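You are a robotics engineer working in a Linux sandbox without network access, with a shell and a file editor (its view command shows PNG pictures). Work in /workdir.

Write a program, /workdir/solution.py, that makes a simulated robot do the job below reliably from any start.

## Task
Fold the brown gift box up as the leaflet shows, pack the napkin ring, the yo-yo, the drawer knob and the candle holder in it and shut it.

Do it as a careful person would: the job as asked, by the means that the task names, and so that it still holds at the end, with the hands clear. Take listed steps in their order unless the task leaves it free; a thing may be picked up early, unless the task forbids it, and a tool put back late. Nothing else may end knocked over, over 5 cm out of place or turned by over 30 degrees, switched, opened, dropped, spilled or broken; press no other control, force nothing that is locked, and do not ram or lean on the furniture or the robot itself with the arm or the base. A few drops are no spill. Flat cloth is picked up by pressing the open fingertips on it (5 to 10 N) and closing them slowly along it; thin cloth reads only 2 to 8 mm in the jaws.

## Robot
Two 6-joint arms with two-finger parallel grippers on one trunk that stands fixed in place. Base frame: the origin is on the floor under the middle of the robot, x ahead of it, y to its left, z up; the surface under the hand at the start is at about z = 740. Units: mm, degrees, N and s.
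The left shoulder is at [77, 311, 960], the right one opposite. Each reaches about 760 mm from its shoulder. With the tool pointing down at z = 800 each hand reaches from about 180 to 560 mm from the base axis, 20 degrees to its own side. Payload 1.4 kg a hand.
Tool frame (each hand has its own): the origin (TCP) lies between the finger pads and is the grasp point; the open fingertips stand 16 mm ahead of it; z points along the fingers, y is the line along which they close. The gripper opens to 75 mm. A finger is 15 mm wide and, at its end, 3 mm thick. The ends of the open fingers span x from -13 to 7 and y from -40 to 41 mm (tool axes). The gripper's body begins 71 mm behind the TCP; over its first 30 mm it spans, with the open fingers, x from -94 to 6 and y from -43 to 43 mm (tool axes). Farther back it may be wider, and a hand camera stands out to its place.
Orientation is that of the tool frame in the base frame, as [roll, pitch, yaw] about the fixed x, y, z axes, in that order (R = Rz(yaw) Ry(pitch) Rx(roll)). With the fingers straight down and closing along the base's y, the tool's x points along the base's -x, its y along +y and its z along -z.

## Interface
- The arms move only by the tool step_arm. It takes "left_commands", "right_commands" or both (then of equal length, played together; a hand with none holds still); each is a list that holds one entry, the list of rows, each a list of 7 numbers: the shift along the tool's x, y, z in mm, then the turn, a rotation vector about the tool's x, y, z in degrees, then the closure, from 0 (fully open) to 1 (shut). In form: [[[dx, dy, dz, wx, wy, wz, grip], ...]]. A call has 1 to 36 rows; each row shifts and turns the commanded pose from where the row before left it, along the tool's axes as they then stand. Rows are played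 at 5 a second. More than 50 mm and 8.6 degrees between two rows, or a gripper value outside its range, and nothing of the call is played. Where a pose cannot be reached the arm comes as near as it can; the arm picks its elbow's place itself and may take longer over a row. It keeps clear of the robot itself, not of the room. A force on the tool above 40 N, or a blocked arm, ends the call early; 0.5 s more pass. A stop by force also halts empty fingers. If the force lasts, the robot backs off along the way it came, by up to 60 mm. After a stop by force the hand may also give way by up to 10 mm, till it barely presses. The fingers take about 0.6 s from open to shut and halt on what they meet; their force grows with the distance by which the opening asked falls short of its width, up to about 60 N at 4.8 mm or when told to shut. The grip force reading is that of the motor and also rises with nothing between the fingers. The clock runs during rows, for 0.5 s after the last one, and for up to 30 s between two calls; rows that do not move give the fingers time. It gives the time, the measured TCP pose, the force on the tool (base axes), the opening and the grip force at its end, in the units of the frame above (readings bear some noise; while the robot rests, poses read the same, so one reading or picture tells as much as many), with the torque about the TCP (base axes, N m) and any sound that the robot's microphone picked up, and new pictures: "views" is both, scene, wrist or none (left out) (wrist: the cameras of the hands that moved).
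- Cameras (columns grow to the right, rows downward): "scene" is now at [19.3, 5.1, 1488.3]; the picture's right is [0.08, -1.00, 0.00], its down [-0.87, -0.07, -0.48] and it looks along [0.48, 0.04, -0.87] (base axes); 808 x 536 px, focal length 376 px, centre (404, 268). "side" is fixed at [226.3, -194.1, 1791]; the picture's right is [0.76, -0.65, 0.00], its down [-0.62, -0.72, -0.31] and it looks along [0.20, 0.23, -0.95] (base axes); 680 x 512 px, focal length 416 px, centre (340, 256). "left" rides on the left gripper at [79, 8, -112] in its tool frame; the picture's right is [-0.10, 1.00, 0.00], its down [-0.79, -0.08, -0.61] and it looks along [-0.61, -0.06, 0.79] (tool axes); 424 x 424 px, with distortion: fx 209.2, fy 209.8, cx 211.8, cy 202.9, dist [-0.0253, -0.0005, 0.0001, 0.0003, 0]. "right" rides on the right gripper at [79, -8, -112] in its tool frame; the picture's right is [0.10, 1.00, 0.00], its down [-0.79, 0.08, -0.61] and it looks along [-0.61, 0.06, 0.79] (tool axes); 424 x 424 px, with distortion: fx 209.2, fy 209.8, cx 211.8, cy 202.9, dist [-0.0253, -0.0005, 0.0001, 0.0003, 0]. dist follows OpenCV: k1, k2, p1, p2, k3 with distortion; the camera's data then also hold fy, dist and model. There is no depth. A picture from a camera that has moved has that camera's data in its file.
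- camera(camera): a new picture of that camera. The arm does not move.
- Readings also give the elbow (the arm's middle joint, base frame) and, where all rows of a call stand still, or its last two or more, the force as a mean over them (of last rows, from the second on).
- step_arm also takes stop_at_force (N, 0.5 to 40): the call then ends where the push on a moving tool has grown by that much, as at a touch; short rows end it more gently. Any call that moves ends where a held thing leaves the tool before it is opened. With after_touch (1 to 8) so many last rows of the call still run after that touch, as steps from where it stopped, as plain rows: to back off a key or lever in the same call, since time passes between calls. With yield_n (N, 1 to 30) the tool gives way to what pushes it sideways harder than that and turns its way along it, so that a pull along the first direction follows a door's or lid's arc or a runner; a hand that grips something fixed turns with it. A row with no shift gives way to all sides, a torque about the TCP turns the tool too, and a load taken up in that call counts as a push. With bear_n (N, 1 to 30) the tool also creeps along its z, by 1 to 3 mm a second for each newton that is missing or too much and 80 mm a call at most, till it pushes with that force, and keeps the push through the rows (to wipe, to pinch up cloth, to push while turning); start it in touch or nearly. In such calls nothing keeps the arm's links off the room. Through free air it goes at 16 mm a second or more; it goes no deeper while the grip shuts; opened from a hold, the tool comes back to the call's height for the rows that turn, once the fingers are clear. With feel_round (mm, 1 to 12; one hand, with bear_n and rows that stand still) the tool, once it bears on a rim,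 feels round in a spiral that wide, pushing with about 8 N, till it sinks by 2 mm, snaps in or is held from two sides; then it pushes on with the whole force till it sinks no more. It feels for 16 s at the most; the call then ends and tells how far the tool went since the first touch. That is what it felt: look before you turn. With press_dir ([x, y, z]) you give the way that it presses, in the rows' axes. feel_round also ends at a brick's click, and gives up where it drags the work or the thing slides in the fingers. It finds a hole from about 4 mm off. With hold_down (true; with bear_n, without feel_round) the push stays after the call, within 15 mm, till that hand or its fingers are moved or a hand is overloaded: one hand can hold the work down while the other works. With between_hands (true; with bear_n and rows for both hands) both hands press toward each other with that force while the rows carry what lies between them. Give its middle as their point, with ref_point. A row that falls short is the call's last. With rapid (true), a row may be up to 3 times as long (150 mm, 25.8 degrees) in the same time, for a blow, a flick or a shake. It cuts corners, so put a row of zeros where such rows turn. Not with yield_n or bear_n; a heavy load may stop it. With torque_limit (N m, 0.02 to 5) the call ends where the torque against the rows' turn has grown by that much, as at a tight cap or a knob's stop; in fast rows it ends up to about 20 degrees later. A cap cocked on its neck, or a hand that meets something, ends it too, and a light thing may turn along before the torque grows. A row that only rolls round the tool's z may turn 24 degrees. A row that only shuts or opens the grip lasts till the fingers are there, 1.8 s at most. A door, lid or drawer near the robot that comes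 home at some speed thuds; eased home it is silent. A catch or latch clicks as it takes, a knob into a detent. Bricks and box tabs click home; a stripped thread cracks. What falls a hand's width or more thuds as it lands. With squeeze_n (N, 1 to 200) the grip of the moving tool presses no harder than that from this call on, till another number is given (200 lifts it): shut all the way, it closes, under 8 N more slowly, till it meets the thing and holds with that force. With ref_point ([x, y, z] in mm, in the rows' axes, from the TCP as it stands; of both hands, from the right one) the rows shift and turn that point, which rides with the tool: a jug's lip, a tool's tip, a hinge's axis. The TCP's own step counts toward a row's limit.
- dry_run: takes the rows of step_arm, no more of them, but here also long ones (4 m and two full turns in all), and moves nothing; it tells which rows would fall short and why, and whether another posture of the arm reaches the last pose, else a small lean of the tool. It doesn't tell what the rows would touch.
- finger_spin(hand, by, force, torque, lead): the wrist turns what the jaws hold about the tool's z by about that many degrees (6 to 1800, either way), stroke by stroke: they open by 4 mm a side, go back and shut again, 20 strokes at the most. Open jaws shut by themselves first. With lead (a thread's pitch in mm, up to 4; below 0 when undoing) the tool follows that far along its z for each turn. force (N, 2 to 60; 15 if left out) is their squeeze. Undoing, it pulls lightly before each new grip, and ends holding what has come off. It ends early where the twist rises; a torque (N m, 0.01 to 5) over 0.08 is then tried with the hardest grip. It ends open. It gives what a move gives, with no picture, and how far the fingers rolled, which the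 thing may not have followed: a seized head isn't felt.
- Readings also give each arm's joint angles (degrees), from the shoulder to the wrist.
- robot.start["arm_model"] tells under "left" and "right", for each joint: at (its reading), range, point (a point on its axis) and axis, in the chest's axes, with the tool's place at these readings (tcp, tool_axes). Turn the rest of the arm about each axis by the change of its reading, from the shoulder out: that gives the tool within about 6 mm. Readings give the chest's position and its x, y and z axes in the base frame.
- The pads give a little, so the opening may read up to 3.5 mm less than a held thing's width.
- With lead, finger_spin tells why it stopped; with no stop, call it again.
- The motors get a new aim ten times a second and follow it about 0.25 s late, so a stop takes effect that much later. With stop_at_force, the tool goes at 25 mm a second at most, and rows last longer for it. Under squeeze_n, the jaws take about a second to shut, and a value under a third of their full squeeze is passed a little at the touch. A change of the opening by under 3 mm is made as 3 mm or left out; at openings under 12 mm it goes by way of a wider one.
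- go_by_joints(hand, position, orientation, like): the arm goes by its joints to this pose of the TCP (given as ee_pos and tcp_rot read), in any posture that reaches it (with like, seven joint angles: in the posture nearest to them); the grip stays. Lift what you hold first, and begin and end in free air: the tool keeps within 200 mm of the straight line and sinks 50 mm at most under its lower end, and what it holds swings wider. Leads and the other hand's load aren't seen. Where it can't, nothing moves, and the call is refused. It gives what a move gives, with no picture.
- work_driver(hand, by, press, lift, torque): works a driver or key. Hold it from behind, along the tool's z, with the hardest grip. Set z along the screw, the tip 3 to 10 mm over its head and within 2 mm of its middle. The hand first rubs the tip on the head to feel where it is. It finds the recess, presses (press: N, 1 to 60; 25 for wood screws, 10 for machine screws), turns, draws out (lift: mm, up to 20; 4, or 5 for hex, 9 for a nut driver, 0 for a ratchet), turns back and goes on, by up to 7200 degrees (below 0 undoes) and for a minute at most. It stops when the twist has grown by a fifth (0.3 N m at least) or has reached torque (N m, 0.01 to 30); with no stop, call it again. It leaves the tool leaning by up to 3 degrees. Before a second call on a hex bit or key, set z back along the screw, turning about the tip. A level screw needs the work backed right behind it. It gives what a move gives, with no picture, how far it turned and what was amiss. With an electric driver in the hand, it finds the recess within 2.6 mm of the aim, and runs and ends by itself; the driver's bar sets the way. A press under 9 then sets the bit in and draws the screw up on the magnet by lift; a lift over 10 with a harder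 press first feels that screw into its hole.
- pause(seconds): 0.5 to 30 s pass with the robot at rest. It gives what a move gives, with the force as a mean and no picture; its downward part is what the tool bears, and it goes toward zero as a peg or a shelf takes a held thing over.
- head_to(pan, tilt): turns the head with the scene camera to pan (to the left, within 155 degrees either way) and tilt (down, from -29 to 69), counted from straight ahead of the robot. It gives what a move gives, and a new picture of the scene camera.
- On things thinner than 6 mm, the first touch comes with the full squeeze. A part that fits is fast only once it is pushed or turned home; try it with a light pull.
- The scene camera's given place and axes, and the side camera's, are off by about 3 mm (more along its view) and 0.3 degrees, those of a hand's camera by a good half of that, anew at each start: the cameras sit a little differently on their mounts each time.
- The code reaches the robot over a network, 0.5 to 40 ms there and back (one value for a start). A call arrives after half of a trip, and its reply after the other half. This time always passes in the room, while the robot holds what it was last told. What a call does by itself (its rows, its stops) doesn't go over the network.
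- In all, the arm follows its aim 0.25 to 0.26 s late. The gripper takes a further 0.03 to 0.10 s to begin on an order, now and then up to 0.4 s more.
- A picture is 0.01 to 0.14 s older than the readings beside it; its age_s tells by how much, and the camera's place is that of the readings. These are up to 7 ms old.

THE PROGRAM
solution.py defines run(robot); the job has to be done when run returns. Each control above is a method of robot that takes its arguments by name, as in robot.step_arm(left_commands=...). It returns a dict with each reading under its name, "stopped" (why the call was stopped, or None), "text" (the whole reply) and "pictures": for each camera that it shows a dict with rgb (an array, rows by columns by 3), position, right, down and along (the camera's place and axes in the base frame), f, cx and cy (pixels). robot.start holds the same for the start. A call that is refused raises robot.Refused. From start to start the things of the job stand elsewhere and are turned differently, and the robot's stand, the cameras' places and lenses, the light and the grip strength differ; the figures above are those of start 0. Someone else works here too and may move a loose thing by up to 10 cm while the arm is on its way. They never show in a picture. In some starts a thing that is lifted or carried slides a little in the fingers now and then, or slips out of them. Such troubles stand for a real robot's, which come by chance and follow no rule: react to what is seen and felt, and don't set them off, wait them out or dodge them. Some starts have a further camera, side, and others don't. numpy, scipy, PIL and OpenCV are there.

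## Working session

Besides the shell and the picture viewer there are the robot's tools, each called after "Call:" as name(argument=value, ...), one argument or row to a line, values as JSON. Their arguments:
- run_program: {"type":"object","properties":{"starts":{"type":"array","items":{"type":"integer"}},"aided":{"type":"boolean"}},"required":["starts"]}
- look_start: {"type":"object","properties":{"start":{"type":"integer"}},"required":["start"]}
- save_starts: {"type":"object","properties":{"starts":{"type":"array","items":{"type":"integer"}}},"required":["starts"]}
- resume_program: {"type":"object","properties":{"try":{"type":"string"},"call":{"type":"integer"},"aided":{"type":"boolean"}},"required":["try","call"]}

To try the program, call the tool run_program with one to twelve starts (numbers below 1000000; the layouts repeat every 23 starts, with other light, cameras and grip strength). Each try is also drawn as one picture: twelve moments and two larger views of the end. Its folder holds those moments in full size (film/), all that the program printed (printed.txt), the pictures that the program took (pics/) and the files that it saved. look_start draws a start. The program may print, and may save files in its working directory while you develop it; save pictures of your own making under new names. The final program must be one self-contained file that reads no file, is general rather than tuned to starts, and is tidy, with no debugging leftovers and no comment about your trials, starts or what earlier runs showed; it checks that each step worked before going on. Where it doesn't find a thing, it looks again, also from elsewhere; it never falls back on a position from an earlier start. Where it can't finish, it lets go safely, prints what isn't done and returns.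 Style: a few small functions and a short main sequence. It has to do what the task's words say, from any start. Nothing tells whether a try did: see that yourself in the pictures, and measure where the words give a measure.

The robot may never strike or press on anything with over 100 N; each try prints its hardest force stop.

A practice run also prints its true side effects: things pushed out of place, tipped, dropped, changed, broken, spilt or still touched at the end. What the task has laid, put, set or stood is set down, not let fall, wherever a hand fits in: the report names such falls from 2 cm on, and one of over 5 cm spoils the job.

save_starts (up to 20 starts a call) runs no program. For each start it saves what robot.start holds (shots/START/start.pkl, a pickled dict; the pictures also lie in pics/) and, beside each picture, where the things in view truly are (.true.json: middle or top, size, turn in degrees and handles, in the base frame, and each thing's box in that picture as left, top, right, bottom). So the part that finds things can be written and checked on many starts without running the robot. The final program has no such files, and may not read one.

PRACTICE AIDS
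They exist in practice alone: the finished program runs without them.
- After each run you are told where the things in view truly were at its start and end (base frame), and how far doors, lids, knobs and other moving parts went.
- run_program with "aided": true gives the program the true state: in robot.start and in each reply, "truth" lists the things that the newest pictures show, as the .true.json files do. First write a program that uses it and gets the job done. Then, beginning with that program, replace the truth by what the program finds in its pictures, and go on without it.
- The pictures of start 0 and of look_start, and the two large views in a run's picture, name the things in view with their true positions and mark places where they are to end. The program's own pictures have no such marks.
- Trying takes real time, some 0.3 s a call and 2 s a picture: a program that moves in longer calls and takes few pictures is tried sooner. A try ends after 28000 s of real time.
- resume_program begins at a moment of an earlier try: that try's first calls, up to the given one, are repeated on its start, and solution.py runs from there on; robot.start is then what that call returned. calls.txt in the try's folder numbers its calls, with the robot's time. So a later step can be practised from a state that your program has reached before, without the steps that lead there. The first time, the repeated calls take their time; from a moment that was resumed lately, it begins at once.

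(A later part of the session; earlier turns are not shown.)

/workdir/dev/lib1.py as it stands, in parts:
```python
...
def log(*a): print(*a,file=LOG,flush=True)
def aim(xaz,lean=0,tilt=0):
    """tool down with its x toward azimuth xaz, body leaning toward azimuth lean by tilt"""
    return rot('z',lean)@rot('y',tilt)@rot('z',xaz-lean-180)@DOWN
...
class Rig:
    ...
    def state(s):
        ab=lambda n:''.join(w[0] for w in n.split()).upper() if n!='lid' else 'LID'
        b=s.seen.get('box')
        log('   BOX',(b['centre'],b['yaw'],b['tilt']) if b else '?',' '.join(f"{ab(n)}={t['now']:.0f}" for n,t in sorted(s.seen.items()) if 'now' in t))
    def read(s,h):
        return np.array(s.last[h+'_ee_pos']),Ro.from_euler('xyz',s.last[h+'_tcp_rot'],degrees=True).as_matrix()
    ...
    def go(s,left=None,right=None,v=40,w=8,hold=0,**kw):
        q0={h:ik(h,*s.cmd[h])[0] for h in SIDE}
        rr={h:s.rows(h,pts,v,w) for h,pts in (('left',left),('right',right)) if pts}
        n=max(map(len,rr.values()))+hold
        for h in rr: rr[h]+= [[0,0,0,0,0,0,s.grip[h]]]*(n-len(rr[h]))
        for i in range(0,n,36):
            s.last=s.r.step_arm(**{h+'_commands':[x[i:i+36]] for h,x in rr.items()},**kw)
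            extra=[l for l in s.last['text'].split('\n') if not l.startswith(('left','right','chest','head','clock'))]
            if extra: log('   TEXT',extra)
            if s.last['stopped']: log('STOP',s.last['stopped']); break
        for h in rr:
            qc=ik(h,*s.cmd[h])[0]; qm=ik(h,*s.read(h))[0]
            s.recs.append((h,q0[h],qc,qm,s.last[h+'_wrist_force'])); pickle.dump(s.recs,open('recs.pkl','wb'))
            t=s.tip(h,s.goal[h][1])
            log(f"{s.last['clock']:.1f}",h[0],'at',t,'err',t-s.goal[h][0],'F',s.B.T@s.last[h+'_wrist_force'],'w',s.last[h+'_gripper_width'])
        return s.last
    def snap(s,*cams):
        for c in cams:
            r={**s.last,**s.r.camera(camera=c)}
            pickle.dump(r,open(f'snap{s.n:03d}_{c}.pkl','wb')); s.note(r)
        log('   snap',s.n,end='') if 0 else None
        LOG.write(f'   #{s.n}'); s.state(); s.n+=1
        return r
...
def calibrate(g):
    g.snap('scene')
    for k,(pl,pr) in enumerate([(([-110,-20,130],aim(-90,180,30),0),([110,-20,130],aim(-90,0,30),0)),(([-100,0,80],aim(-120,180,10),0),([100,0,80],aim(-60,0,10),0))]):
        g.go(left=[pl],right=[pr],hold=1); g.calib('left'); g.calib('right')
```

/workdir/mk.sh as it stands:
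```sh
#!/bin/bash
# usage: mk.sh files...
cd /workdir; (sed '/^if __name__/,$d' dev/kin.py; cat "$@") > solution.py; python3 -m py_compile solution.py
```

View /workdir/v/m.png

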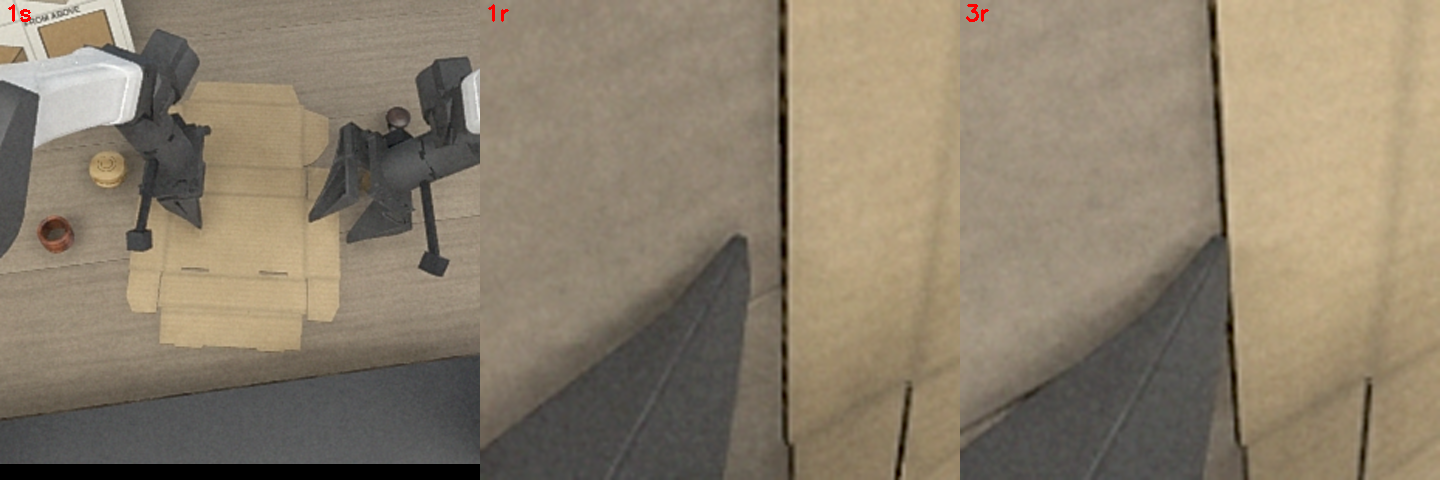

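```bash
cd /workdir; cat > dev/e3.py <<'E'
def run(robot):
    g=Rig(robot); calibrate(g)
    H=aim(-90,180,20); F=np.array([0,-38.7,16.])
    g.go(left=[([-30,0,30],H,1)])
    g.go(left=[([-30,0,-40],H,1)],v=10)
    for tilt,d,dz in [(45,20,-6),(45,35,-6),(60,20,-6),(60,30,-15),(25,25,-6),(5,25,-6)]:
        log('try',tilt,d,dz)
        A=aim(-90,0,tilt); y=-20
        g.go(right=[([150,y,30],A,0,F)])
        g.go(right=[([146,y,dz],A,0,F),([136-d,y,dz],A,0,F)],v=5)
        g.snap('right')
        g.go(right=[([136-d,y,22],A,0,F)],v=3); g.snap('right')
        if g.seen['right side']['now']>3: break
    for x,z in [(100,28),(90,30),(80,30),(110,70)]:
        g.go(right=[([x,y,z],A,0,F)],v=5); g.snap('right')
    g.snap('scene')
E
./mk.sh dev/vis0.py dev/lib1.py dev/e3.py; cat > lg.sh <<'E'
#!/bin/bash
cat $(ls -d /workdir/runs/* | tail -${2:-1} | head -1)/log.txt | tail -n +${1:-1} | sed -E 's/ [A-Z]+=-?0\b//g; s/ +/ /g; s/\[ /[/g; s/\.0\b//g; s/\. / /g; s/\.\]/]/g'
E
chmod +x lg.sh
```

```text
(no output)
```

Call:
run_program(
  starts=[2],
  aided=true,
)

```text
start 2: the program ran to its end; ended at 58 s after 48 calls; force stops 3, the hardest at 40 N; side effects: none; picture: runs/007_start2/film.png
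truly, at the start (base frame, mm): brown gift box middle [397.0, -61.0, 741.0], turned -101.0 degrees; napkin ring middle [423.0, 174.0, 754.0], turned -96.0 degrees; brown gift box inside top [399.0, -61.0, 743.0], turned -101.0 degrees; yo-yo middle [515.0, 100.0, 754.0], turned -94.0 degrees; drawer knob middle [543.0, -315.0, 753.0], turned -135.0 degrees; candle holder middle [448.0, -270.0, 753.0], turned 28.0 degrees; brown gift box left front ear middle [334.0, 67.0, 741.0], turned to -0.0 degrees (shut 90.0, open 0.0)
truly, at the end (base frame, mm): brown gift box middle [398.0, -59.0, 741.0], turned -102.0 degrees; napkin ring middle [423.0, 174.0, 754.0], turned -96.0 degrees; brown gift box inside top [400.0, -59.0, 743.0], turned -102.0 degrees; yo-yo middle [515.0, 100.0, 754.0], turned -94.0 degrees; drawer knob middle [543.0, -315.0, 753.0], turned -135.0 degrees; candle holder middle [448.0, -270.0, 753.0], turned 28.0 degrees; brown gift box left side middle [422.0, 53.0, 742.0], turned to 0.1 degrees (shut 90.0, open 0.0); brown gift box back wall middle [480.0, -77.0, 741.0], turned to 0.0 degrees (shut 90.0, open 0.0); brown gift box right side middle [374.0, -170.0, 742.0], turned to 0.0 degrees (shut 90.0, open 0.0); brown gift box left back ear middle [504.0, 35.0, 742.0], turned to 0.2 degrees (shut 90.0, open 0.0); brown gift box front wall middle [316.0, -41.0, 742.0], turned to 0.1 degrees (shut 90.0, open 0.0); brown gift box left front ear middle [338.0, 71.0, 742.0], turned to 0.0 degrees (shut 90.0, open 0.0); brown gift box right back ear middle [456.0, -188.0, 742.0], turned to 0.2 degrees (shut 90.0, open 0.0); brown gift box wall top middle [290.0, -35.0, 742.0], turned to -0.0 degrees (shut 90.0, open 0.0); brown gift box right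 front ear middle [289.0, -152.0, 742.0], turned to 0.3 degrees (shut 90.0, open 0.0); brown gift box inner wall middle [266.0, -30.0, 742.0], turned to -0.0 degrees (shut 90.0, open 0.0)
truly, parts that move: brown gift box left front ear turns from 90 (shut) to 0 (open) degrees: -0 at the start, -0 to -0 on the way, 0 at the end; brown gift box left side turns from 90 (shut) to 0 (open) degrees: 0 at the start, 0 to 0.1 on the way, 0.1 at the end; brown gift box right side turns from 90 (shut) to 0 (open) degrees: 0 at the start, 0 to 0.1 on the way, 0 at the end; brown gift box right front ear turns from 90 (shut) to 0 (open) degrees: -0 at the start, -0 to 0.3 on the way, 0.3 at the end; brown gift box left back ear turns from 90 (shut) to 0 (open) degrees: 0 at the start, 0 to 0.2 on the way, 0.2 at the end; brown gift box right back ear turns from 90 (shut) to 0 (open) degrees: 0 at the start, 0 to 0.2 on the way, 0.2 at the end; brown gift box front wall turns from 90 (shut) to 0 (open) degrees: -0 at the start, -0 to 0.1 on the way, 0.1 at the end; brown gift box wall top turns from 90 (shut) to 0 (open) degrees: -0 at the start, -0 to -0 on the way, -0 at the end
```

```bash
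cd /workdir; ./lg.sh 10
```

```text
6.9 l at [-38.3 4.2 39.7] err [-8.3 4.2 9.7] F [-0.8 0.4 1 ] w 0
8.8 l at [-32.8 7.1 -0.5] err [-2.8 7.1 39.5] F [-5.7 -4.3 13.3] w 0
try 45 20 -6
10.6 r at [156.9 -19.7 31 ] err [6.9 0.3 1 ] F [0.1 -0.5 1.4] w 75
13.9 r at [143.7 -14.3 -1 ] err [27.7 5.7 5 ] F [16.4 0.3 16.6] w 75
 #1 BOX ([397, -62, 741], -101, 0)
16.4 r at [120.6 -19.5 12.5] err [4.6 0.5 -9.5] F [0.1 2 -1.9] w 75
 #2 BOX ([397, -60, 741], -101, 0)
try 45 35 -6
17.1 r at [150.1 -20.3 20.1] err [0.1 -0.3 -9.9] F [0.3 0.2 -1.7] w 75
21.1 r at [143 -15.5 -1 ] err [42 4.5 5 ] F [23.3 -1.4 22.6] w 75
 #3 BOX ([397, -61, 741], -101, 0)
 TEXT ['stops so far: 1, the hardest at 40 N', 'stopped in row 5 (right hand): the force on the tool passed its limit at 40 N (the readings are from after the stop); the commanded pose is now the measured one']
STOP stopped in row 5 (right hand): the force on the tool passed its limit at 40 N (the readings are from after the stop); the commanded pose is now the measured one
22.4 r at [131.6 -14.2 -0.7] err [30.6 5.8 -22.7] F [1.5 0.5 3.6] w 74.9
 #4 BOX ([398, -58, 741], -102, 0)
try 60 20 -6
 TEXT ['stops so far: 1, the hardest at 40 N']
23.3 r at [184 -6 10.3] err [34 14 -19.7] F [0.8 -0.8 0.8] w 75
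 TEXT ['stops so far: 2, the hardest at 40 N', 'stopped in row 14 (right hand): the force on the tool passed its limit at 40 N (the readings are from after the stop); the commanded pose is now the measured one']
STOP stopped in row 14 (right hand): the force on the tool passed its limit at 40 N (the readings are from after the stop); the commanded pose is now the measured one
26.6 r at [175.7 -13 -0.1] err [59.7 7 5.9] F [0.8 -0.5 -0.2] w 74.9
 #5 BOX ([398, -58, 741], -102, 0)
 TEXT ['stops so far: 2, the hardest at 40 N']
29.2 r at [175.6 -17.1 19.3] err [59.6 2.9 -2.7] F [-0.5 -0.2 -2.6] w 75
 #6 BOX ([398, -59, 741], -102, 0)
try 60 30 -15
 TEXT ['stops so far: 2, the hardest at 40 N']
29.9 r at [204.4 -15.2 28.6] err [54.4 4.8 -1.4] F [0.6 -0.2 -1.8] w 75
 TEXT ['stops so far: 3, the hardest at 40 N', 'stopped in row 18 (right hand): the force on the tool passed its limit at 40 N (the readings are from after the stop); the commanded pose is now the measured one']
STOP stopped in row 18 (right hand): the force on the tool passed its limit at 40 N (the readings are from after the stop); the commanded pose is now the measured one
34 r at [196.2 -9.7 0.1] err [90.2 10.3 15.1] F [-0.9 -1.8 -0.1] w 74.9
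 #7 BOX ([398, -59, 741], -102, 0)
 TEXT ['stops so far: 3, the hardest at 40 N']
37.1 r at [195.8 -12.4 29.1] err [89.8 7.6 7.1] F [-0 -0.3 -2.5] w 75
 #8 BOX ([398, -59, 741], -102, 0)
try 25 25 -6
 TEXT ['stops so far: 3, the hardest at 40 N']
38.6 r at [232.5 -16.4 41 ] err [82.5 3.6 11 ] F [1.3 0.2 -2.4] w 75
 TEXT ['stops so far: 3, the hardest at 40 N']
42.1 r at [202 -14.4 13.3] err [91 5.6 19.3] F [0.3 -2.4 1.9] w 75
 #9 BOX ([398, -59, 741], -102, 0)
 TEXT ['stops so far: 3, the hardest at 40 N']
44.7 r at [200.6 -13.8 27.7] err [89.6 6.2 5.7] F [-0.1 0.7 -1.7] w 75
 #10 BOX ([398, -59, 741], -102, 0)
try 5 25 -6
 TEXT ['stops so far: 3, the hardest at 40 N']
45.8 r at [231.4 -10.6 48.8] err [81.4 9.4 18.8] F [1.7 -2.2 0.8] w 75
 TEXT ['stops so far: 3, the hardest at 40 N']
49.3 r at [201.7 -7.6 12.6] err [90.7 12.4 18.6] F [2.2 -3.1 0.8] w 75
 #11 BOX ([398, -59, 741], -102, 0)
 TEXT ['stops so far: 3, the hardest at 40 N']
51.9 r at [202.7 -11.2 26.5] err [91.7 8.8 4.5] F [-0.1 -0.1 -2.3] w 75
 #12 BOX ([398, -59, 741], -102, 0)
 TEXT ['stops so far: 3, the hardest at 40 N']
53 r at [192.1 -6.1 34 ] err [92.1 13.9 6 ] F [1.8 -0.9 -0.5] w 75
 #13 BOX ([398, -59, 741], -102, 0)
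 TEXT ['stops so far: 3, the hardest at 40 N']
54.1 r at [182.1 -2.7 38.9] err [92.1 17.3 8.9] F [0.8 -1.8 -0.4] w 75
 #14 BOX ([398, -59, 741], -102, 0)
 TEXT ['stops so far: 3, the hardest at 40 N']
55 r at [171 2.8 43.6] err [91 22.8 13.6] F [2.2 -2.2 1 ] w 75
 #15 BOX ([398, -59, 741], -102, 0)
 TEXT ['stops so far: 3, the hardest at 40 N']
57.5 r at [193.6 -4.3 74.2] err [83.6 15.7 4.2] F [-0.2 -1 -1.2] w 75
 #16 BOX ([398, -59, 741], -102, 0)
 #17 BOX ([398, -59, 741], -102, 0)
```

```bash
cd /workdir; python3 - <<'E'
s=open('dev/lib1.py').read()
s=s.replace("'head','clock'))]","'head','clock','stops so far'))]")
s=s.replace("if s.last['stopped']: log('STOP',s.last['stopped']); break","""if s.last['stopped']:
                log('STOP')
                for h in rr: s.cmd[h]=s.read(h)
                break""")
open('dev/lib1.py','w').write(s)
E
cat > dev/e3.py <<'E'
def run(robot):
    g=Rig(robot); calibrate(g)
    H=aim(-90,180,20); F=np.array([0,-38.7,16.])
    g.go(left=[([-40,0,30],H,1)])
    g.go(left=[([-40,0,-40],H,1)],v=10)
    for tilt,d,dz,dz2 in [(15,20,-6,-2),(15,35,-6,-2),(30,25,-6,2),(45,20,-6,4),(55,20,-6,4)]:
        log('try',tilt,d,dz)
        A=aim(-90,0,tilt); y=-20
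        g.go(right=[([148,y,30],A,0,F)])
        g.go(right=[([142,y,dz],A,0,F)],v=5)
        g.go(right=[([136-d,y,dz2],A,0,F)],v=3)
        g.snap('right')
        g.go(right=[([136-d,y,22],A,0,F)],v=3); g.snap('right')
        if g.seen['right side']['now']>3: break
    for x,z in [(100,28),(90,30),(80,30),(110,70)]:
        g.go(right=[([x,y,z],A,0,F)],v=5); g.snap('right')
    g.snap('scene')
E
./mk.sh dev/vis0.py dev/lib1.py dev/e3.py
```

```text
(no output)
```

Call:
run_program(
  starts=[2],
  aided=true,
)

```text
start 2: the program ran to its end; ended at 54 s after 48 calls; force stops 0; side effects: gift box is still touched; picture: runs/008_start2/film.png
truly, at the start (base frame, mm): brown gift box middle [397.0, -61.0, 741.0], turned -101.0 degrees; napkin ring middle [423.0, 174.0, 754.0], turned -96.0 degrees; brown gift box inside top [399.0, -61.0, 743.0], turned -101.0 degrees; yo-yo middle [515.0, 100.0, 754.0], turned -94.0 degrees; drawer knob middle [543.0, -315.0, 753.0], turned -135.0 degrees; candle holder middle [448.0, -270.0, 753.0], turned 28.0 degrees; brown gift box left front ear middle [334.0, 67.0, 741.0], turned to -0.0 degrees (shut 90.0, open 0.0)
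truly, at the end (base frame, mm): brown gift box middle [397.0, -64.0, 741.0], turned -101.0 degrees; napkin ring middle [423.0, 174.0, 754.0], turned -96.0 degrees; brown gift box inside top [399.0, -64.0, 743.0], turned -101.0 degrees; yo-yo middle [515.0, 100.0, 754.0], turned -94.0 degrees; drawer knob middle [543.0, -315.0, 753.0], turned -135.0 degrees; candle holder middle [448.0, -270.0, 753.0], turned 28.0 degrees; brown gift box left side middle [419.0, 48.0, 741.0], turned to 0.1 degrees (shut 90.0, open 0.0); brown gift box back wall middle [480.0, -80.0, 741.0], turned to 0.1 degrees (shut 90.0, open 0.0); brown gift box left back ear middle [501.0, 32.0, 742.0], turned to 0.1 degrees (shut 90.0, open 0.0); brown gift box right side middle [375.0, -176.0, 742.0], turned to 1.1 degrees (shut 90.0, open 0.0); brown gift box front wall middle [315.0, -47.0, 742.0], turned to -0.0 degrees (shut 90.0, open 0.0); brown gift box right front ear middle [290.0, -159.0, 742.0], turned to 0.0 degrees (shut 90.0, open 0.0); brown gift box left front ear middle [334.0, 65.0, 742.0], turned to -0.0 degrees (shut 90.0, open 0.0); brown gift box wall top middle [289.0, -42.0, 742.0], turned to -0.0 degrees (shut 90.0, open 0.0); brown gift box right back ear middle [457.0, -192.0, 742.0], turned to 0.1 degrees (shut 90.0, open 0.0); brown gift box inner wall middle [264.0, -37.0, 742.0], turned to -0.0 degrees (shut 90.0, open 0.0)
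truly, parts that move: brown gift box left front ear turns from 90 (shut) to 0 (open) degrees: -0 at the start, -0 to -0 on the way, -0 at the end; brown gift box left side turns from 90 (shut) to 0 (open) degrees: 0 at the start, 0 to 0.1 on the way, 0.1 at the end; brown gift box right side turns from 90 (shut) to 0 (open) degrees: 0 at the start, 0 to 1.2 on the way, 1.1 at the end; brown gift box right front ear turns from 90 (shut) to 0 (open) degrees: -0 at the start, -0 to -0 on the way, 0 at the end; brown gift box right back ear turns from 90 (shut) to 0 (open) degrees: 0 at the start, 0 to 0.1 on the way, 0.1 at the end; brown gift box left back ear turns from 90 (shut) to 0 (open) degrees: 0 at the start, 0 to 0.1 on the way, 0.1 at the end; brown gift box front wall turns from 90 (shut) to 0 (open) degrees: -0 at the start, -0 to -0 on the way, -0 at the end; brown gift box wall top turns from 90 (shut) to 0 (open) degrees: -0 at the start, -0 to -0 on the way, -0 at the end
```

```bash
cd /workdir; ./lg.sh 11
```

```text
8.8 l at [-42.4 7.1 5.5] err [-2.4 7.1 45.5] F [-5.8 -3.7 15.2] w 0
try 15 20 -6
10.1 r at [151.7 -19.2 35.1] err [3.7 0.8 5.1] F [-0.4 -0.2 0.9] w 75
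12.2 r at [143.3 -14.7 0.9] err [1.3 5.3 6.9] F [0.8 -0.1 1 ] w 75
14.5 r at [134.8 -19.7 -0.6] err [18.8 0.3 1.4] F [5.7 -2 1.4] w 75
 #1 BOX ([397, -62, 741], -101, 0)
16.8 r at [124.8 -25.2 11.8] err [8.8 -5.2 -10.2] F [0.7 0.4 -1.5] w 75
 #2 BOX ([397, -62, 741], -101, 0) RS=1
try 15 35 -6
17.6 r at [145.5 -16.5 26.3] err [-2.5 3.5 -3.7] F [-0.3 2.9 -0.1] w 75
19.7 r at [144.2 -14 2.3] err [2.2 6 8.3] F [0.8 1.1 0.8] w 75
23 r at [133.3 -20.7 -0.5] err [32.3 -0.7 1.5] F [7.9 -0.8 2.1] w 75
 #3 BOX ([397, -62, 741], -101, 0)
25.3 r at [113.9 -26.6 11.9] err [12.9 -6.6 -10.1] F [-0.3 -0.2 -0.7] w 75
 #4 BOX ([397, -62, 741], -101, 0) RS=1
try 30 25 -6
26.2 r at [156 -25.3 24.7] err [8 -5.3 -5.3] F [0.3 2.7 -0.5] w 75
28.4 r at [145.5 -14.1 0.7] err [3.5 5.9 6.7] F [0.3 -0.4 1.3] w 75
31.1 r at [133.6 -19.3 1.2] err [22.6 0.7 -0.8] F [8.1 -0.3 5.6] w 75
 #5 BOX ([397, -63, 741], -101, 0)
33 r at [118.9 -26.9 13.5] err [7.9 -6.9 -8.5] F [0.3 -0.6 -2.6] w 75
 #6 BOX ([397, -63, 741], -101, 0)
try 45 20 -6
34.1 r at [153.6 -18.7 26.4] err [5.6 1.3 -3.6] F [-0.6 2.2 -1.4] w 75
36.2 r at [146.8 -15.9 -0.8] err [4.8 4.1 5.2] F [2.6 -0.3 3.5] w 75
38.8 r at [133.8 -17.5 -0.3] err [17.8 2.5 -4.3] F [9.1 2 4.7] w 75
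 #7 BOX ([397, -63, 741], -101, 0)
40.5 r at [120.6 -22.5 13.2] err [4.6 -2.5 -8.8] F [0.1 0.5 -2.1] w 75
 #8 BOX ([397, -63, 741], -101, 0) RS=1
try 55 20 -6
41.4 r at [150.5 -17.7 28.5] err [2.5 2.3 -1.5] F [-0.7 -1.7 0.6] w 75
43.5 r at [146.2 -17.7 -0.5] err [4.2 2.3 5.5] F [1.7 -0.7 3 ] w 75
46 r at [134 -18 -0] err [18 2 -4] F [11.3 2.3 4.5] w 75
 #9 BOX ([397, -63, 741], -101, 0) RS=1
47.8 r at [120.3 -20.9 14.7] err [4.3 -0.9 -7.3] F [0.1 2.3 -1.8] w 75
 #10 BOX ([397, -63, 741], -101, 0) RS=1
49.1 r at [105 -22 21.9] err [5 -2 -6.1] F [0.9 2.9 -1.6] w 75
 #11 BOX ([397, -63, 741], -101, 0) RS=1
50.2 r at [93 -22 25.8] err [3 -2 -4.2] F [1 2.9 -1.4] w 75
 #12 BOX ([397, -64, 741], -101, 0) RS=1
51.4 r at [82.1 -22.6 27.7] err [2.1 -2.6 -2.3] F [0.7 2.5 -1.2] w 75
 #13 BOX ([397, -64, 741], -101, 0) RS=1
53.9 r at [110.1 -27.9 61.5] err [0.1 -7.9 -8.5] F [-0.8 0.5 -2.5] w 75
 #14 BOX ([397, -64, 741], -101, 0) RS=1
 #15 BOX ([397, -64, 741], -101, 0) RS=1
```

```bash
cd /workdir; sed -i "s/{t\['now'\]:.0f}/{t['now']:.1f}/" dev/lib1.py; sed -i 's/s\/ \[A-Z\]+=-?0\\b\/\/g/s\/ [A-Z]+=-?0\\.[0-4]\\b\/\/g/' lg.sh; cat lg.sh; cat > dev/e3.py <<'E'
def run(robot):
    g=Rig(robot); calibrate(g)
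    H=aim(-90,180,20); F=np.array([0,-38.7,16.])
    for hx in (-40,-120):
      g.go(left=[([hx,0,30],H,1)])
      g.go(left=[([hx,0,-40],H,1)],v=10)
      for tilt,d,dz,dz2,v in [(6,25,-8,-4,30),(20,25,-8,-2,30),(45,20,-6,4,30)]:
        log('try',tilt,d,dz)
        A=aim(-90,0,tilt); y=-10
        g.go(right=[([148,y,30],A,0,F)])
        g.go(right=[([142,y,dz],A,0,F)],v=5)
        g.go(right=[([136-d,y,dz2],A,0,F)],v=3)
        g.go(right=[([136-d,y,26],A,0,F)],v=v); g.snap('right')
        if g.seen['right side']['now']>8: break
      else:
        g.go(left=[([hx,0,30],H,1)]); continue
      break
    for x,z in [(100,28),(90,30),(80,30),(110,70)]:
        g.go(right=[([x,y,z],A,0,F)],v=5); g.snap('right')
    g.snap('scene')
E
./mk.sh dev/vis0.py dev/lib1.py dev/e3.py
```

```text
#!/bin/bash
cat $(ls -d /workdir/runs/* | tail -${2:-1} | head -1)/log.txt | tail -n +${1:-1} | sed -E 's/ [A-Z]+=-?0\.[0-4]\b//g; s/ +/ /g; s/\[ /[/g; s/\.0\b//g; s/\. / /g; s/\.\]/]/g'
```

Call:
run_program(
  starts=[2],
  aided=true,
)

```text
start 2: the program ran to its end; ended at 60 s after 52 calls; force stops 0; side effects: none; picture: runs/009_start2/film.png
truly, at the start (base frame, mm): brown gift box middle [397.0, -61.0, 741.0], turned -101.0 degrees; napkin ring middle [423.0, 174.0, 754.0], turned -96.0 degrees; brown gift box inside top [399.0, -61.0, 743.0], turned -101.0 degrees; yo-yo middle [515.0, 100.0, 754.0], turned -94.0 degrees; drawer knob middle [543.0, -315.0, 753.0], turned -135.0 degrees; candle holder middle [448.0, -270.0, 753.0], turned 28.0 degrees; brown gift box left front ear middle [334.0, 67.0, 741.0], turned to -0.0 degrees (shut 90.0, open 0.0)
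truly, at the end (base frame, mm): brown gift box middle [393.0, -60.0, 742.0], turned -102.0 degrees; napkin ring middle [423.0, 174.0, 754.0], turned -96.0 degrees; brown gift box inside top [395.0, -60.0, 743.0], turned -102.0 degrees; yo-yo middle [515.0, 100.0, 754.0], turned -94.0 degrees; drawer knob middle [543.0, -315.0, 753.0], turned -135.0 degrees; candle holder middle [448.0, -270.0, 753.0], turned 28.0 degrees; brown gift box left side middle [417.0, 52.0, 742.0], turned to -0.0 degrees (shut 90.0, open 0.0); brown gift box left front ear middle [333.0, 70.0, 742.0], turned to 0.1 degrees (shut 90.0, open 0.0); brown gift box left back ear middle [499.0, 34.0, 742.0], turned to 0.2 degrees (shut 90.0, open 0.0); brown gift box right side middle [369.0, -171.0, 742.0], turned to 0.6 degrees (shut 90.0, open 0.0); brown gift box right front ear middle [284.0, -152.0, 742.0], turned to -0.0 degrees (shut 90.0, open 0.0); brown gift box right back ear middle [451.0, -189.0, 742.0], turned to -0.0 degrees (shut 90.0, open 0.0); brown gift box front wall middle [311.0, -42.0, 742.0], turned to 0.0 degrees (shut 90.0, open 0.0); brown gift box back wall middle [475.0, -78.0, 742.0], turned to 0.0 degrees (shut 90.0, open 0.0); brown gift box wall top middle [286.0, -36.0, 742.0], turned to -0.0 degrees (shut 90.0, open 0.0); brown gift box left lid wing middle [577.0, 6.0, 742.0], turned to 0.8 degrees (shut 90.0, open 0.0)
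truly, parts that move: brown gift box left front ear turns from 90 (shut) to 0 (open) degrees: -0 at the start, -0 to 0.1 on the way, 0.1 at the end; brown gift box left side turns from 90 (shut) to 0 (open) degrees: 0 at the start, -0.1 to 3.4 on the way, -0 at the end; brown gift box right side turns from 90 (shut) to 0 (open) degrees: 0 at the start, 0 to 1.1 on the way, 0.6 at the end; brown gift box right front ear turns from 90 (shut) to 0 (open) degrees: -0 at the start, -0 to -0 on the way, -0 at the end; brown gift box left back ear turns from 90 (shut) to 0 (open) degrees: 0 at the start, 0 to 0.2 on the way, 0.2 at the end; brown gift box right back ear turns from 90 (shut) to 0 (open) degrees: 0 at the start, 0 to 0 on the way, -0 at the end; brown gift box front wall turns from 90 (shut) to 0 (open) degrees: -0 at the start, -0 to 0.1 on the way, 0 at the end; brown gift box wall top turns from 90 (shut) to 0 (open) degrees: -0 at the start, -0 to -0 on the way, -0 at the end
```

```bash
cd /workdir; ./lg.sh 11
```

```text
8.9 l at [-41.6 6.5 -0.8] err [-1.6 6.5 39.2] F [-5.7 -2.3 13.8] w 0
try 6 25 -8
10.2 r at [145 -7.7 38.7] err [-3 2.3 8.7] F [0 0.5 1.8] w 75
12.3 r at [139.7 -6 -0.5] err [-2.3 4 7.5] F [-0.8 -0.2 0.8] w 75
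15.1 r at [133.7 -7.5 -1.3] err [22.7 2.5 2.7] F [5.7 -2 0.3] w 75
16 r at [125 -12.9 12.5] err [14 -2.9 -13.5] F [0.5 -0.2 -2.1] w 75
 #1 BOX ([397, -62, 741], -101, 0) RS=0.5
try 20 25 -8
16.9 r at [155.9 -16.5 25.3] err [7.9 -6.5 -4.7] F [-0.6 2 -0.4] w 75
19 r at [144.6 -3.3 0.1] err [2.6 6.7 8.1] F [-0.1 -0.1 0.5] w 75
21.7 r at [133.2 -8.9 -1 ] err [22.2 1.1 1 ] F [6.4 -1.6 1.7] w 75
22.4 r at [126.9 -13 10.9] err [15.9 -3 -15.1] F [0.6 -0.7 -2.3] w 75
 #2 BOX ([397, -62, 741], -101, 0) RS=0.8
try 45 20 -6
23.8 r at [152.6 -9.5 26.9] err [4.6 0.5 -3.1] F [-0 1.6 0.5] w 75
25.9 r at [145.9 -5.5 -0.8] err [3.9 4.5 5.2] F [2.8 0.2 2.9] w 75
28.4 r at [133.6 -7.1 -0.3] err [17.6 2.9 -4.3] F [8.1 0.9 4.1] w 75
29.1 r at [122.7 -9 15.2] err [6.7 1 -10.8] F [0.5 -0 -1.4] w 75
 #3 BOX ([397, -62, 741], -101, 0) RS=1.1
30.1 l at [-39.4 -5.4 10.9] err [0.6 -5.4 -19.1] F [1 1 -2.4] w 0
31.2 l at [-118.3 -5.8 18.6] err [1.7 -5.8 -11.4] F [0.5 3.9 -0.9] w 0
33.1 l at [-116.4 4.6 -1.2] err [3.6 4.6 38.8] F [-2.9 -3.8 12.8] w 0
try 6 25 -8
34.6 r at [139.7 -6.7 32.4] err [-8.3 3.3 2.4] F [2.7 -2.7 -0.3] w 75
36.7 r at [143.2 -9.9 -1.7] err [1.2 0.1 6.3] F [0.3 -0.4 2.8] w 75
39.5 r at [133.7 -11.5 -1.8] err [22.7 -1.5 2.2] F [6.3 -1.8 1.5] w 75
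40.4 r at [133.3 -11.3 12.9] err [22.3 -1.3 -13.1] F [4.3 1.3 -2 ] w 75
 #4 BOX ([396, -62, 747], -101, 4) BW=1 LS=3.4 RS=0.9
try 20 25 -8
41.3 r at [154.7 -16.8 24.4] err [6.7 -6.8 -5.6] F [-0.8 3 -0.1] w 75
43.4 r at [143.6 -3.8 -0.8] err [1.6 6.2 7.2] F [-0.2 -0.5 1.5] w 75
46.1 r at [133.7 -7.6 -1.2] err [22.7 2.4 0.8] F [6 -1.4 2.6] w 75
46.8 r at [133.5 -8.3 10.3] err [22.5 1.7 -15.7] F [4.1 0.2 -1.2] w 75
 #5 BOX ([395, -62, 746], -102, 3) BW=0.7 LLW=0.7 LS=2.8 RS=0.8
try 45 20 -6
48.2 r at [152.9 -11.3 25.3] err [4.9 -1.3 -4.7] F [0.1 2 -1.5] w 75
50.3 r at [145.5 -5.1 -0.5] err [3.5 4.9 5.5] F [3.9 0.1 4.6] w 75
52.8 r at [133.6 -6.4 -0.4] err [17.6 3.6 -4.4] F [9.2 2.1 5 ] w 75
53.5 r at [133.6 -6.4 8.9] err [17.6 3.6 -17.1] F [6 2.2 -1.4] w 75
 #6 BOX ([395, -62, 745], -102, 2) BW=0.5 LLW=0.7 LS=2.1 RS=0.6
54.4 l at [-120.3 -7 12.1] err [-0.3 -7 -17.9] F [-0.5 -0.5 -1.6] w 0
55.8 r at [106.5 -19.8 17.5] err [6.5 -9.8 -10.5] F [0.3 0.4 -1.4] w 75
 #7 BOX ([393, -60, 742], -102, 0) RS=0.6
56.9 r at [95.2 -20 20.6] err [5.2 -10 -9.4] F [0.7 0.6 -1.7] w 75
 #8 BOX ([393, -60, 742], -102, 0) RS=0.6
57.8 r at [85 -21 21.8] err [5 -11 -8.2] F [0.3 -1 -1.4] w 75
 #9 BOX ([393, -60, 742], -102, 0) RS=0.6
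60.3 r at [109.9 -19.1 58.4] err [-0.1 -9.1 -11.6] F [-0.1 -1 -1.9] w 75
 #10 BOX ([393, -60, 742], -102, 0) LLW=0.8 RS=0.6
 #11 BOX ([393, -60, 742], -102, 0) LLW=0.8 RS=0.6
```

```bash
cd /workdir; cat > dev/e3.py <<'E'
def arc(c,r,a,sg=1): return [c+sg*r*np.cos(np.radians(a)),0,1.5+r*np.sin(np.radians(a))]
def run(robot):
    g=Rig(robot); calibrate(g)
    H=aim(-90,180,20); F=np.array([0,-38.7,16.])
    g.go(left=[([-120,0,30],H,1)])
    g.go(left=[([-120,0,-40],H,1)],v=10)
    A=aim(-90,0,10)
    g.go(right=[([148,0,30],A,0,F)])
    g.go(right=[([142,0,-8],A,0,F)],v=5)
    g.go(right=[([113,0,-4],A,0,F)],v=3)
    for a in (10,20,30):
        g.go(right=[(arc(-91.5,205,b),A,0,F) for b in (a-5,a)],v=10); g.snap('right')
    g.go(right=[(arc(-91.5,250,30),A,0,F)],v=10); g.snap('right','scene')
    A=aim(-90,0,45)
    g.go(right=[([170,0,60],A,0,F),([160,0,15],A,0,F),([115,0,10],A,0,F)]); g.snap('right','scene')
    g.go(left=[([-120,0,60],H,1)],v=10); g.snap('right')
    g.go(left=[([-20,0,60],H,1)]);g.go(left=[([-20,0,-30],H,1)],v=10); g.snap('right')
    for a in (30,60,90):
        g.go(right=[(arc(91.5,33,a),A,0,F)],v=5,hold=3); g.snap('right')
    g.go(right=[([125,0,35],A,0,F)],v=5,hold=3); g.snap('right')
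    for x in (80,70,60,50):
        g.go(right=[([x,0,30],A,0,F)],v=5,hold=3); g.snap('right')
        g.go(right=[([115,0,35],A,0,F)],v=10); g.snap('right')
    g.last=robot.pause(seconds=10); g.snap('right','scene')
E
./mk.sh dev/vis0.py dev/lib1.py dev/e3.py
```

```text
(no output)
```

Call:
run_program(
  starts=[2],
  aided=true,
)

```text
start 2: the program ran to its end; ended at 67 s after 56 calls; force stops 0; side effects: gift box is still touched; picture: runs/010_start2/film.png
truly, at the start (base frame, mm): brown gift box middle [397.0, -61.0, 741.0], turned -101.0 degrees; napkin ring middle [423.0, 174.0, 754.0], turned -96.0 degrees; brown gift box inside top [399.0, -61.0, 743.0], turned -101.0 degrees; yo-yo middle [515.0, 100.0, 754.0], turned -94.0 degrees; drawer knob middle [543.0, -315.0, 753.0], turned -135.0 degrees; candle holder middle [448.0, -270.0, 753.0], turned 28.0 degrees; brown gift box left front ear middle [334.0, 67.0, 741.0], turned to -0.0 degrees (shut 90.0, open 0.0)
truly, at the end (base frame, mm): brown gift box middle [396.0, -61.0, 741.0], turned -101.0 degrees; napkin ring middle [423.0, 174.0, 754.0], turned -96.0 degrees; brown gift box inside top [398.0, -61.0, 743.0], turned -101.0 degrees; yo-yo middle [515.0, 100.0, 754.0], turned -94.0 degrees; drawer knob middle [543.0, -315.0, 753.0], turned -135.0 degrees; candle holder middle [448.0, -270.0, 753.0], turned 28.0 degrees; brown gift box right side middle [374.0, -173.0, 742.0], turned to 0.6 degrees (shut 90.0, open 0.0); brown gift box back wall middle [479.0, -77.0, 741.0], turned to 0.0 degrees (shut 90.0, open 0.0); brown gift box left side middle [418.0, 51.0, 743.0], turned to 4.2 degrees (shut 90.0, open 0.0); brown gift box front wall middle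 [313.0, -45.0, 742.0], turned to 0.0 degrees (shut 90.0, open 0.0); brown gift box right front ear middle [289.0, -157.0, 742.0], turned to -0.0 degrees (shut 90.0, open 0.0); brown gift box right back ear middle [457.0, -189.0, 742.0], turned to 0.0 degrees (shut 90.0, open 0.0); brown gift box wall top middle [288.0, -40.0, 742.0], turned to -0.0 degrees (shut 90.0, open 0.0); brown gift box left back ear middle [500.0, 35.0, 743.0], turned to 0.2 degrees (shut 90.0, open 0.0); brown gift box left front ear middle [332.0, 67.0, 743.0], turned to 0.2 degrees (shut 90.0, open 0.0); brown gift box inner wall middle [263.0, -35.0, 742.0], turned to -0.0 degrees (shut 90.0, open 0.0)
truly, parts that move: brown gift box left front ear turns from 90 (shut) to 0 (open) degrees: -0 at the start, -0 to 0.2 on the way, 0.2 at the end; brown gift box left side turns from 90 (shut) to 0 (open) degrees: 0 at the start, -0.1 to 22 on the way, 4.2 at the end; brown gift box right side turns from 90 (shut) to 0 (open) degrees: 0 at the start, 0 to 4.4 on the way, 0.6 at the end; brown gift box right front ear turns from 90 (shut) to 0 (open) degrees: -0 at the start, -0.1 to -0 on the way, -0 at the end; brown gift box right back ear turns from 90 (shut) to 0 (open) degrees: 0 at the start, -0.2 to 0 on the way, 0 at the end; brown gift box left back ear turns from 90 (shut) to 0 (open) degrees: 0 at the start, 0 to 0.2 on the way, 0.2 at the end; brown gift box front wall turns from 90 (shut) to 0 (open) degrees: -0 at the start, -0 to 0.1 on the way, 0 at the end; brown gift box wall top turns from 90 (shut) to 0 (open) degrees: -0 at the start, -0 to -0 on the way, -0 at the end
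```

```bash
cd /workdir; ./lg.sh 11
```

```text
8.7 l at [-117.7 3.4 -1.5] err [2.3 3.4 38.5] F [-4.7 -2.7 15 ] w 0
10 r at [147.5 3.3 38.9] err [-0.5 3.3 8.9] F [0.2 0.6 1.8] w 75
12.2 r at [142.4 4.8 -0.6] err [0.4 4.8 7.4] F [0.6 -0.2 1 ] w 75
14.7 r at [133.6 2 -1.8] err [20.6 2 2.2] F [5 -2.3 0.8] w 75
16.2 r at [132 1.7 23.2] err [21.6 1.7 -13.9] F [4.1 1.4 -2 ] w 75
 #1 BOX ([397, -60, 751], -101, 6) BW=1.6 LLW=0.9 LS=5.7 RS=1.1
17.5 r at [126.8 1.6 57.9] err [25.7 1.6 -13.7] F [3.4 1.4 -1.2] w 75
 #2 BOX ([397, -58, 764], -101, 14) BW=3.6 LLW=1.8 LS=13.7 RS=3.3
18.8 r at [116.8 1.1 91 ] err [30.8 1.1 -13 ] F [5 1.1 -1.6] w 75
 #3 BOX ([398, -54, 778], -101, 23) BW=5.7 LLW=2.8 LS=22 RS=4.4
20.4 r at [122.8 3.9 121.2] err [-2.2 3.9 -5.3] F [-1.6 3.4 0.4] w 75
 #4 BOX ([397, -62, 743], -101, 1) LLW=1.2 LS=1.1 RS=0.6
22.7 r at [118.3 3.9 16.6] err [3.3 3.9 6.6] F [1 -0 1.2] w 75
 #5 BOX ([397, -62, 743], -101, 1) LLW=1.2 LS=1.1 RS=0.6
25.3 l at [-123.2 -4.9 45.6] err [-3.2 -4.9 -14.4] F [-0.7 -0.2 -1.5] w 0
 #6 BOX ([396, -61, 741], -101, 0) LS=4.1 RS=0.6
26.4 l at [-20.2 -0.6 67.1] err [-0.2 -0.6 7.1] F [-0.8 -3.6 0.5] w 0
28.7 l at [-16.6 2 0 ] err [3.4 2 30 ] F [-2.3 -2 7.5] w 0
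 #7 BOX ([396, -61, 741], -101, 0) LS=4.1 RS=0.6
30.2 r at [119.3 3 15.8] err [-0.7 3 -2.2] F [1 1.7 -1 ] w 75
 #8 BOX ([396, -61, 741], -101, 0) LS=4.1 RS=0.6
32.2 r at [112.3 -1 21.8] err [4.3 -1 -8.2] F [1.1 0.6 -1.4] w 75
 #9 BOX ([396, -61, 741], -101, 0) LS=4.1 RS=0.6
34.1 r at [96.4 -8.9 25.9] err [4.9 -8.9 -8.6] F [-0 1.2 -0.8] w 75
 #10 BOX ([396, -61, 741], -101, 0) LS=4.1 RS=0.6
36.6 r at [125.9 -4.5 26.7] err [0.9 -4.5 -8.3] F [-1.4 0.6 -1 ] w 75
 #11 BOX ([396, -61, 741], -101, 0) LS=4.1 RS=0.6
39.5 r at [84.5 -6.4 30.5] err [4.5 -6.4 0.5] F [1.2 -1.3 0.2] w 75
 #12 BOX ([396, -61, 741], -101, 0) LS=4.2 RS=0.6
40.9 r at [115 -3.4 27 ] err [-0 -3.4 -8 ] F [-0.2 0.8 -0.8] w 75
 #13 BOX ([396, -61, 741], -101, 0) LS=4.2 RS=0.6
43.8 r at [73 -6 32.2] err [3 -6 2.2] F [0.5 -3.2 1.2] w 75
 #14 BOX ([396, -61, 741], -101, 0) LS=4.2 RS=0.6
45.3 r at [113.3 1.5 28.2] err [-1.7 1.5 -6.8] F [-0.1 1.9 -0.9] w 75
 #15 BOX ([396, -61, 741], -101, 0) LS=4.2 RS=0.6
48.7 r at [63.7 -5.4 33.7] err [3.7 -5.4 3.7] F [2.2 -2.9 0.6] w 75
 #16 BOX ([396, -61, 741], -101, 0) LS=4.2 RS=0.6
50.4 r at [113.4 1 27.5] err [-1.6 1 -7.5] F [-0.2 2.7 -1.8] w 75
 #17 BOX ([396, -61, 741], -101, 0) LS=4.2 RS=0.6
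54.1 r at [53 -6.9 33.3] err [3 -6.9 3.3] F [1.4 -2.2 1.2] w 75
 #18 BOX ([396, -61, 741], -101, 0) LS=4.2 RS=0.6
56.1 r at [113.1 1.6 27.8] err [-1.9 1.6 -7.2] F [-1 2.5 -1.5] w 75
 #19 BOX ([396, -61, 741], -101, 0) LS=4.2 RS=0.6
 #20 BOX ([396, -61, 741], -101, 0) LS=4.2 RS=0.6
```

```bash
cd /workdir; python3 - <<'E'
s=open('dev/e3.py').read()
a=s.index("    for a in (10,20,30)");b=s.index("    g.go(left=[([-120,0,60]")
s=s[:a]+"""    for a in (20,40,55):
        g.go(right=[(arc(-91.5,205,b),aim(-90,0,10-b*.5),0,F) for b in range(a-15,a+1,5)],v=10); g.snap('right')
    g.go(right=[(arc(-91.5,205+(55-b)*.8,b),aim(-90,0,10-b*.5),0,F) for b in range(50,14,-5)],v=10); g.snap('right')
    g.go(right=[([170,0,60],A,0,F)]); g.snap('right','scene')
    A=aim(-90,0,45)
    g.go(right=[([160,0,8],A,0,F),([110,0,5],A,0,F)],v=10); g.snap('right','scene')
"""+s[b:]
open('dev/e3.py','w').write(s)
E
./mk.sh dev/vis0.py dev/lib1.py dev/e3.py
```

```text
(no output)
```

Call:
run_program(
  starts=[2],
  aided=true,
)

```text
start 2: the program crashed; ended at 19 s after 16 calls; force stops 0; side effects: gift box left side is still touched; picture: runs/011_start2/film.png
truly, at the start (base frame, mm): brown gift box middle [397.0, -61.0, 741.0], turned -101.0 degrees; napkin ring middle [423.0, 174.0, 754.0], turned -96.0 degrees; brown gift box inside top [399.0, -61.0, 743.0], turned -101.0 degrees; yo-yo middle [515.0, 100.0, 754.0], turned -94.0 degrees; drawer knob middle [543.0, -315.0, 753.0], turned -135.0 degrees; candle holder middle [448.0, -270.0, 753.0], turned 28.0 degrees; brown gift box left front ear middle [334.0, 67.0, 741.0], turned to -0.0 degrees (shut 90.0, open 0.0)
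truly, at the end (base frame, mm): brown gift box middle [400.0, -43.0, 801.0], turned -101.0 degrees; napkin ring middle [423.0, 174.0, 754.0], turned -96.0 degrees; brown gift box inside top [402.0, -42.0, 802.0], turned -101.0 degrees; yo-yo middle [515.0, 100.0, 754.0], turned -94.0 degrees; drawer knob middle [543.0, -315.0, 753.0], turned -135.0 degrees; candle holder middle [448.0, -270.0, 753.0], turned 28.0 degrees; brown gift box left side middle [419.0, 51.0, 744.0], turned to 30.1 degrees (shut 90.0, open 0.0); brown gift box right side middle [382.0, -131.0, 871.0], turned to 5.1 degrees (shut 90.0, open 0.0); brown gift box left back ear middle [501.0, 35.0, 744.0], turned to 0.2 degrees (shut 90.0, open 0.0); brown gift box right back ear middle [465.0, -148.0, 871.0], turned to 0.0 degrees (shut 90.0, open 0.0); brown gift box left front ear middle [334.0, 68.0, 744.0], turned to 0.2 degrees (shut 90.0, open 0.0); brown gift box right front ear middle [297.0, -114.0, 871.0], turned to -0.0 degrees (shut 90.0, open 0.0); brown gift box back wall middle [483.0, -57.0, 804.0], turned to 7.6 degrees (shut 90.0, open 0.0); brown gift box front wall middle [317.0, -26.0, 801.0], turned to 0.1 degrees (shut 90.0, open 0.0); brown gift box wall top middle [292.0, -21.0, 801.0], turned to -0.0 degrees (shut 90.0, open 0.0); brown gift box left lid wing middle [580.0, 17.0, 754.0], turned to 3.9 degrees (shut 90.0, open 0.0)
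truly, parts that move: brown gift box left front ear turns from 90 (shut) to 0 (open) degrees: -0 at the start, -0 to 0.2 on the way, 0.2 at the end; brown gift box left side turns from 90 (shut) to 0 (open) degrees: 0 at the start, -0.1 to 30.1 on the way, 30.1 at the end; brown gift box right side turns from 90 (shut) to 0 (open) degrees: 0 at the start, 0 to 5.1 on the way, 5.1 at the end; brown gift box right front ear turns from 90 (shut) to 0 (open) degrees: -0 at the start, -0 to -0 on the way, -0 at the end; brown gift box right back ear turns from 90 (shut) to 0 (open) degrees: 0 at the start, 0 to 0 on the way, 0 at the end; brown gift box left back ear turns from 90 (shut) to 0 (open) degrees: 0 at the start, 0 to 0.2 on the way, 0.2 at the end; brown gift box front wall turns from 90 (shut) to 0 (open) degrees: -0 at the start, -0 to 0.1 on the way, 0.1 at the end; brown gift box wall top turns from 90 (shut) to 0 (open) degrees: -0 at the start, -0 to -0 on the way, -0 at the end
Traceback (most recent call last):
  File "solution.py", line 187, in run
    g.go(right=[(arc(-91.5,205,b),aim(-90,0,10-b*.5),0,F) for b in range(a-15,a+1,5)],v=10); g.snap('right')
    ~~~~^^^^^^^^^^^^^^^^^^^^^^^^^^^^^^^^^^^^^^^^^^^^^^^^^^^^^^^^^^^^^^^^^^^^^^^^^^^^^^^^^^^
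  File "solution.py", line 135, in go
    rr={h:s.rows(h,pts,v,w) for h,pts in (('left',left),('right',right)) if pts}
          ~~~~~~^^^^^^^^^^^
  File "solution.py", line 123, in rows
    if ik(h,p1,R1)[1]<2: raise RuntimeError(f'UNREACHABLE {h} {pt[0]} {ik(h,p1,R1)}')
                         ^^^^^^^^^^^^^^^^^^^^^^^^^^^^^^^^^^^^^^^^^^^^^^^^^^^^^^^^^^^^
RuntimeError: UNREACHABLE right [np.float64(53.45689014324225), 0, np.float64(146.45689014324222)] (array([35. , 53.9, 46.7, 88.4, 98.6, 46.7]), np.float64(-0.4193153970516903))
```

```bash
cd /workdir; ./lg.sh 14
```

```text
15 r at [133.5 3.5 -1.2] err [20.5 3.5 2.8] F [5.3 -1.2 1.1] w 75
17.4 r at [125.3 3 61.6] err [24.1 3 -10 ] F [5.2 1.7 -0.4] w 75
 #1 BOX ([397, -58, 766], -101, 15) BW=3.5 LS=13.8 RS=3.3
19.5 r at [88.9 3.3 142.8] err [23.3 3.3 9.6] F [7.1 -1.7 1.2] w 75
 #2 BOX ([400, -43, 801], -101, 37) BW=7.6 LLW=3.9 LS=30.1 RS=5.1
```

```bash
cd /workdir; sed -i 's/10-b\*.5/15/g; s/\[-120,0,/[-110,0,/g' dev/e3.py; ./mk.sh dev/vis0.py dev/lib1.py dev/e3.py
```

```text
(no output)
```

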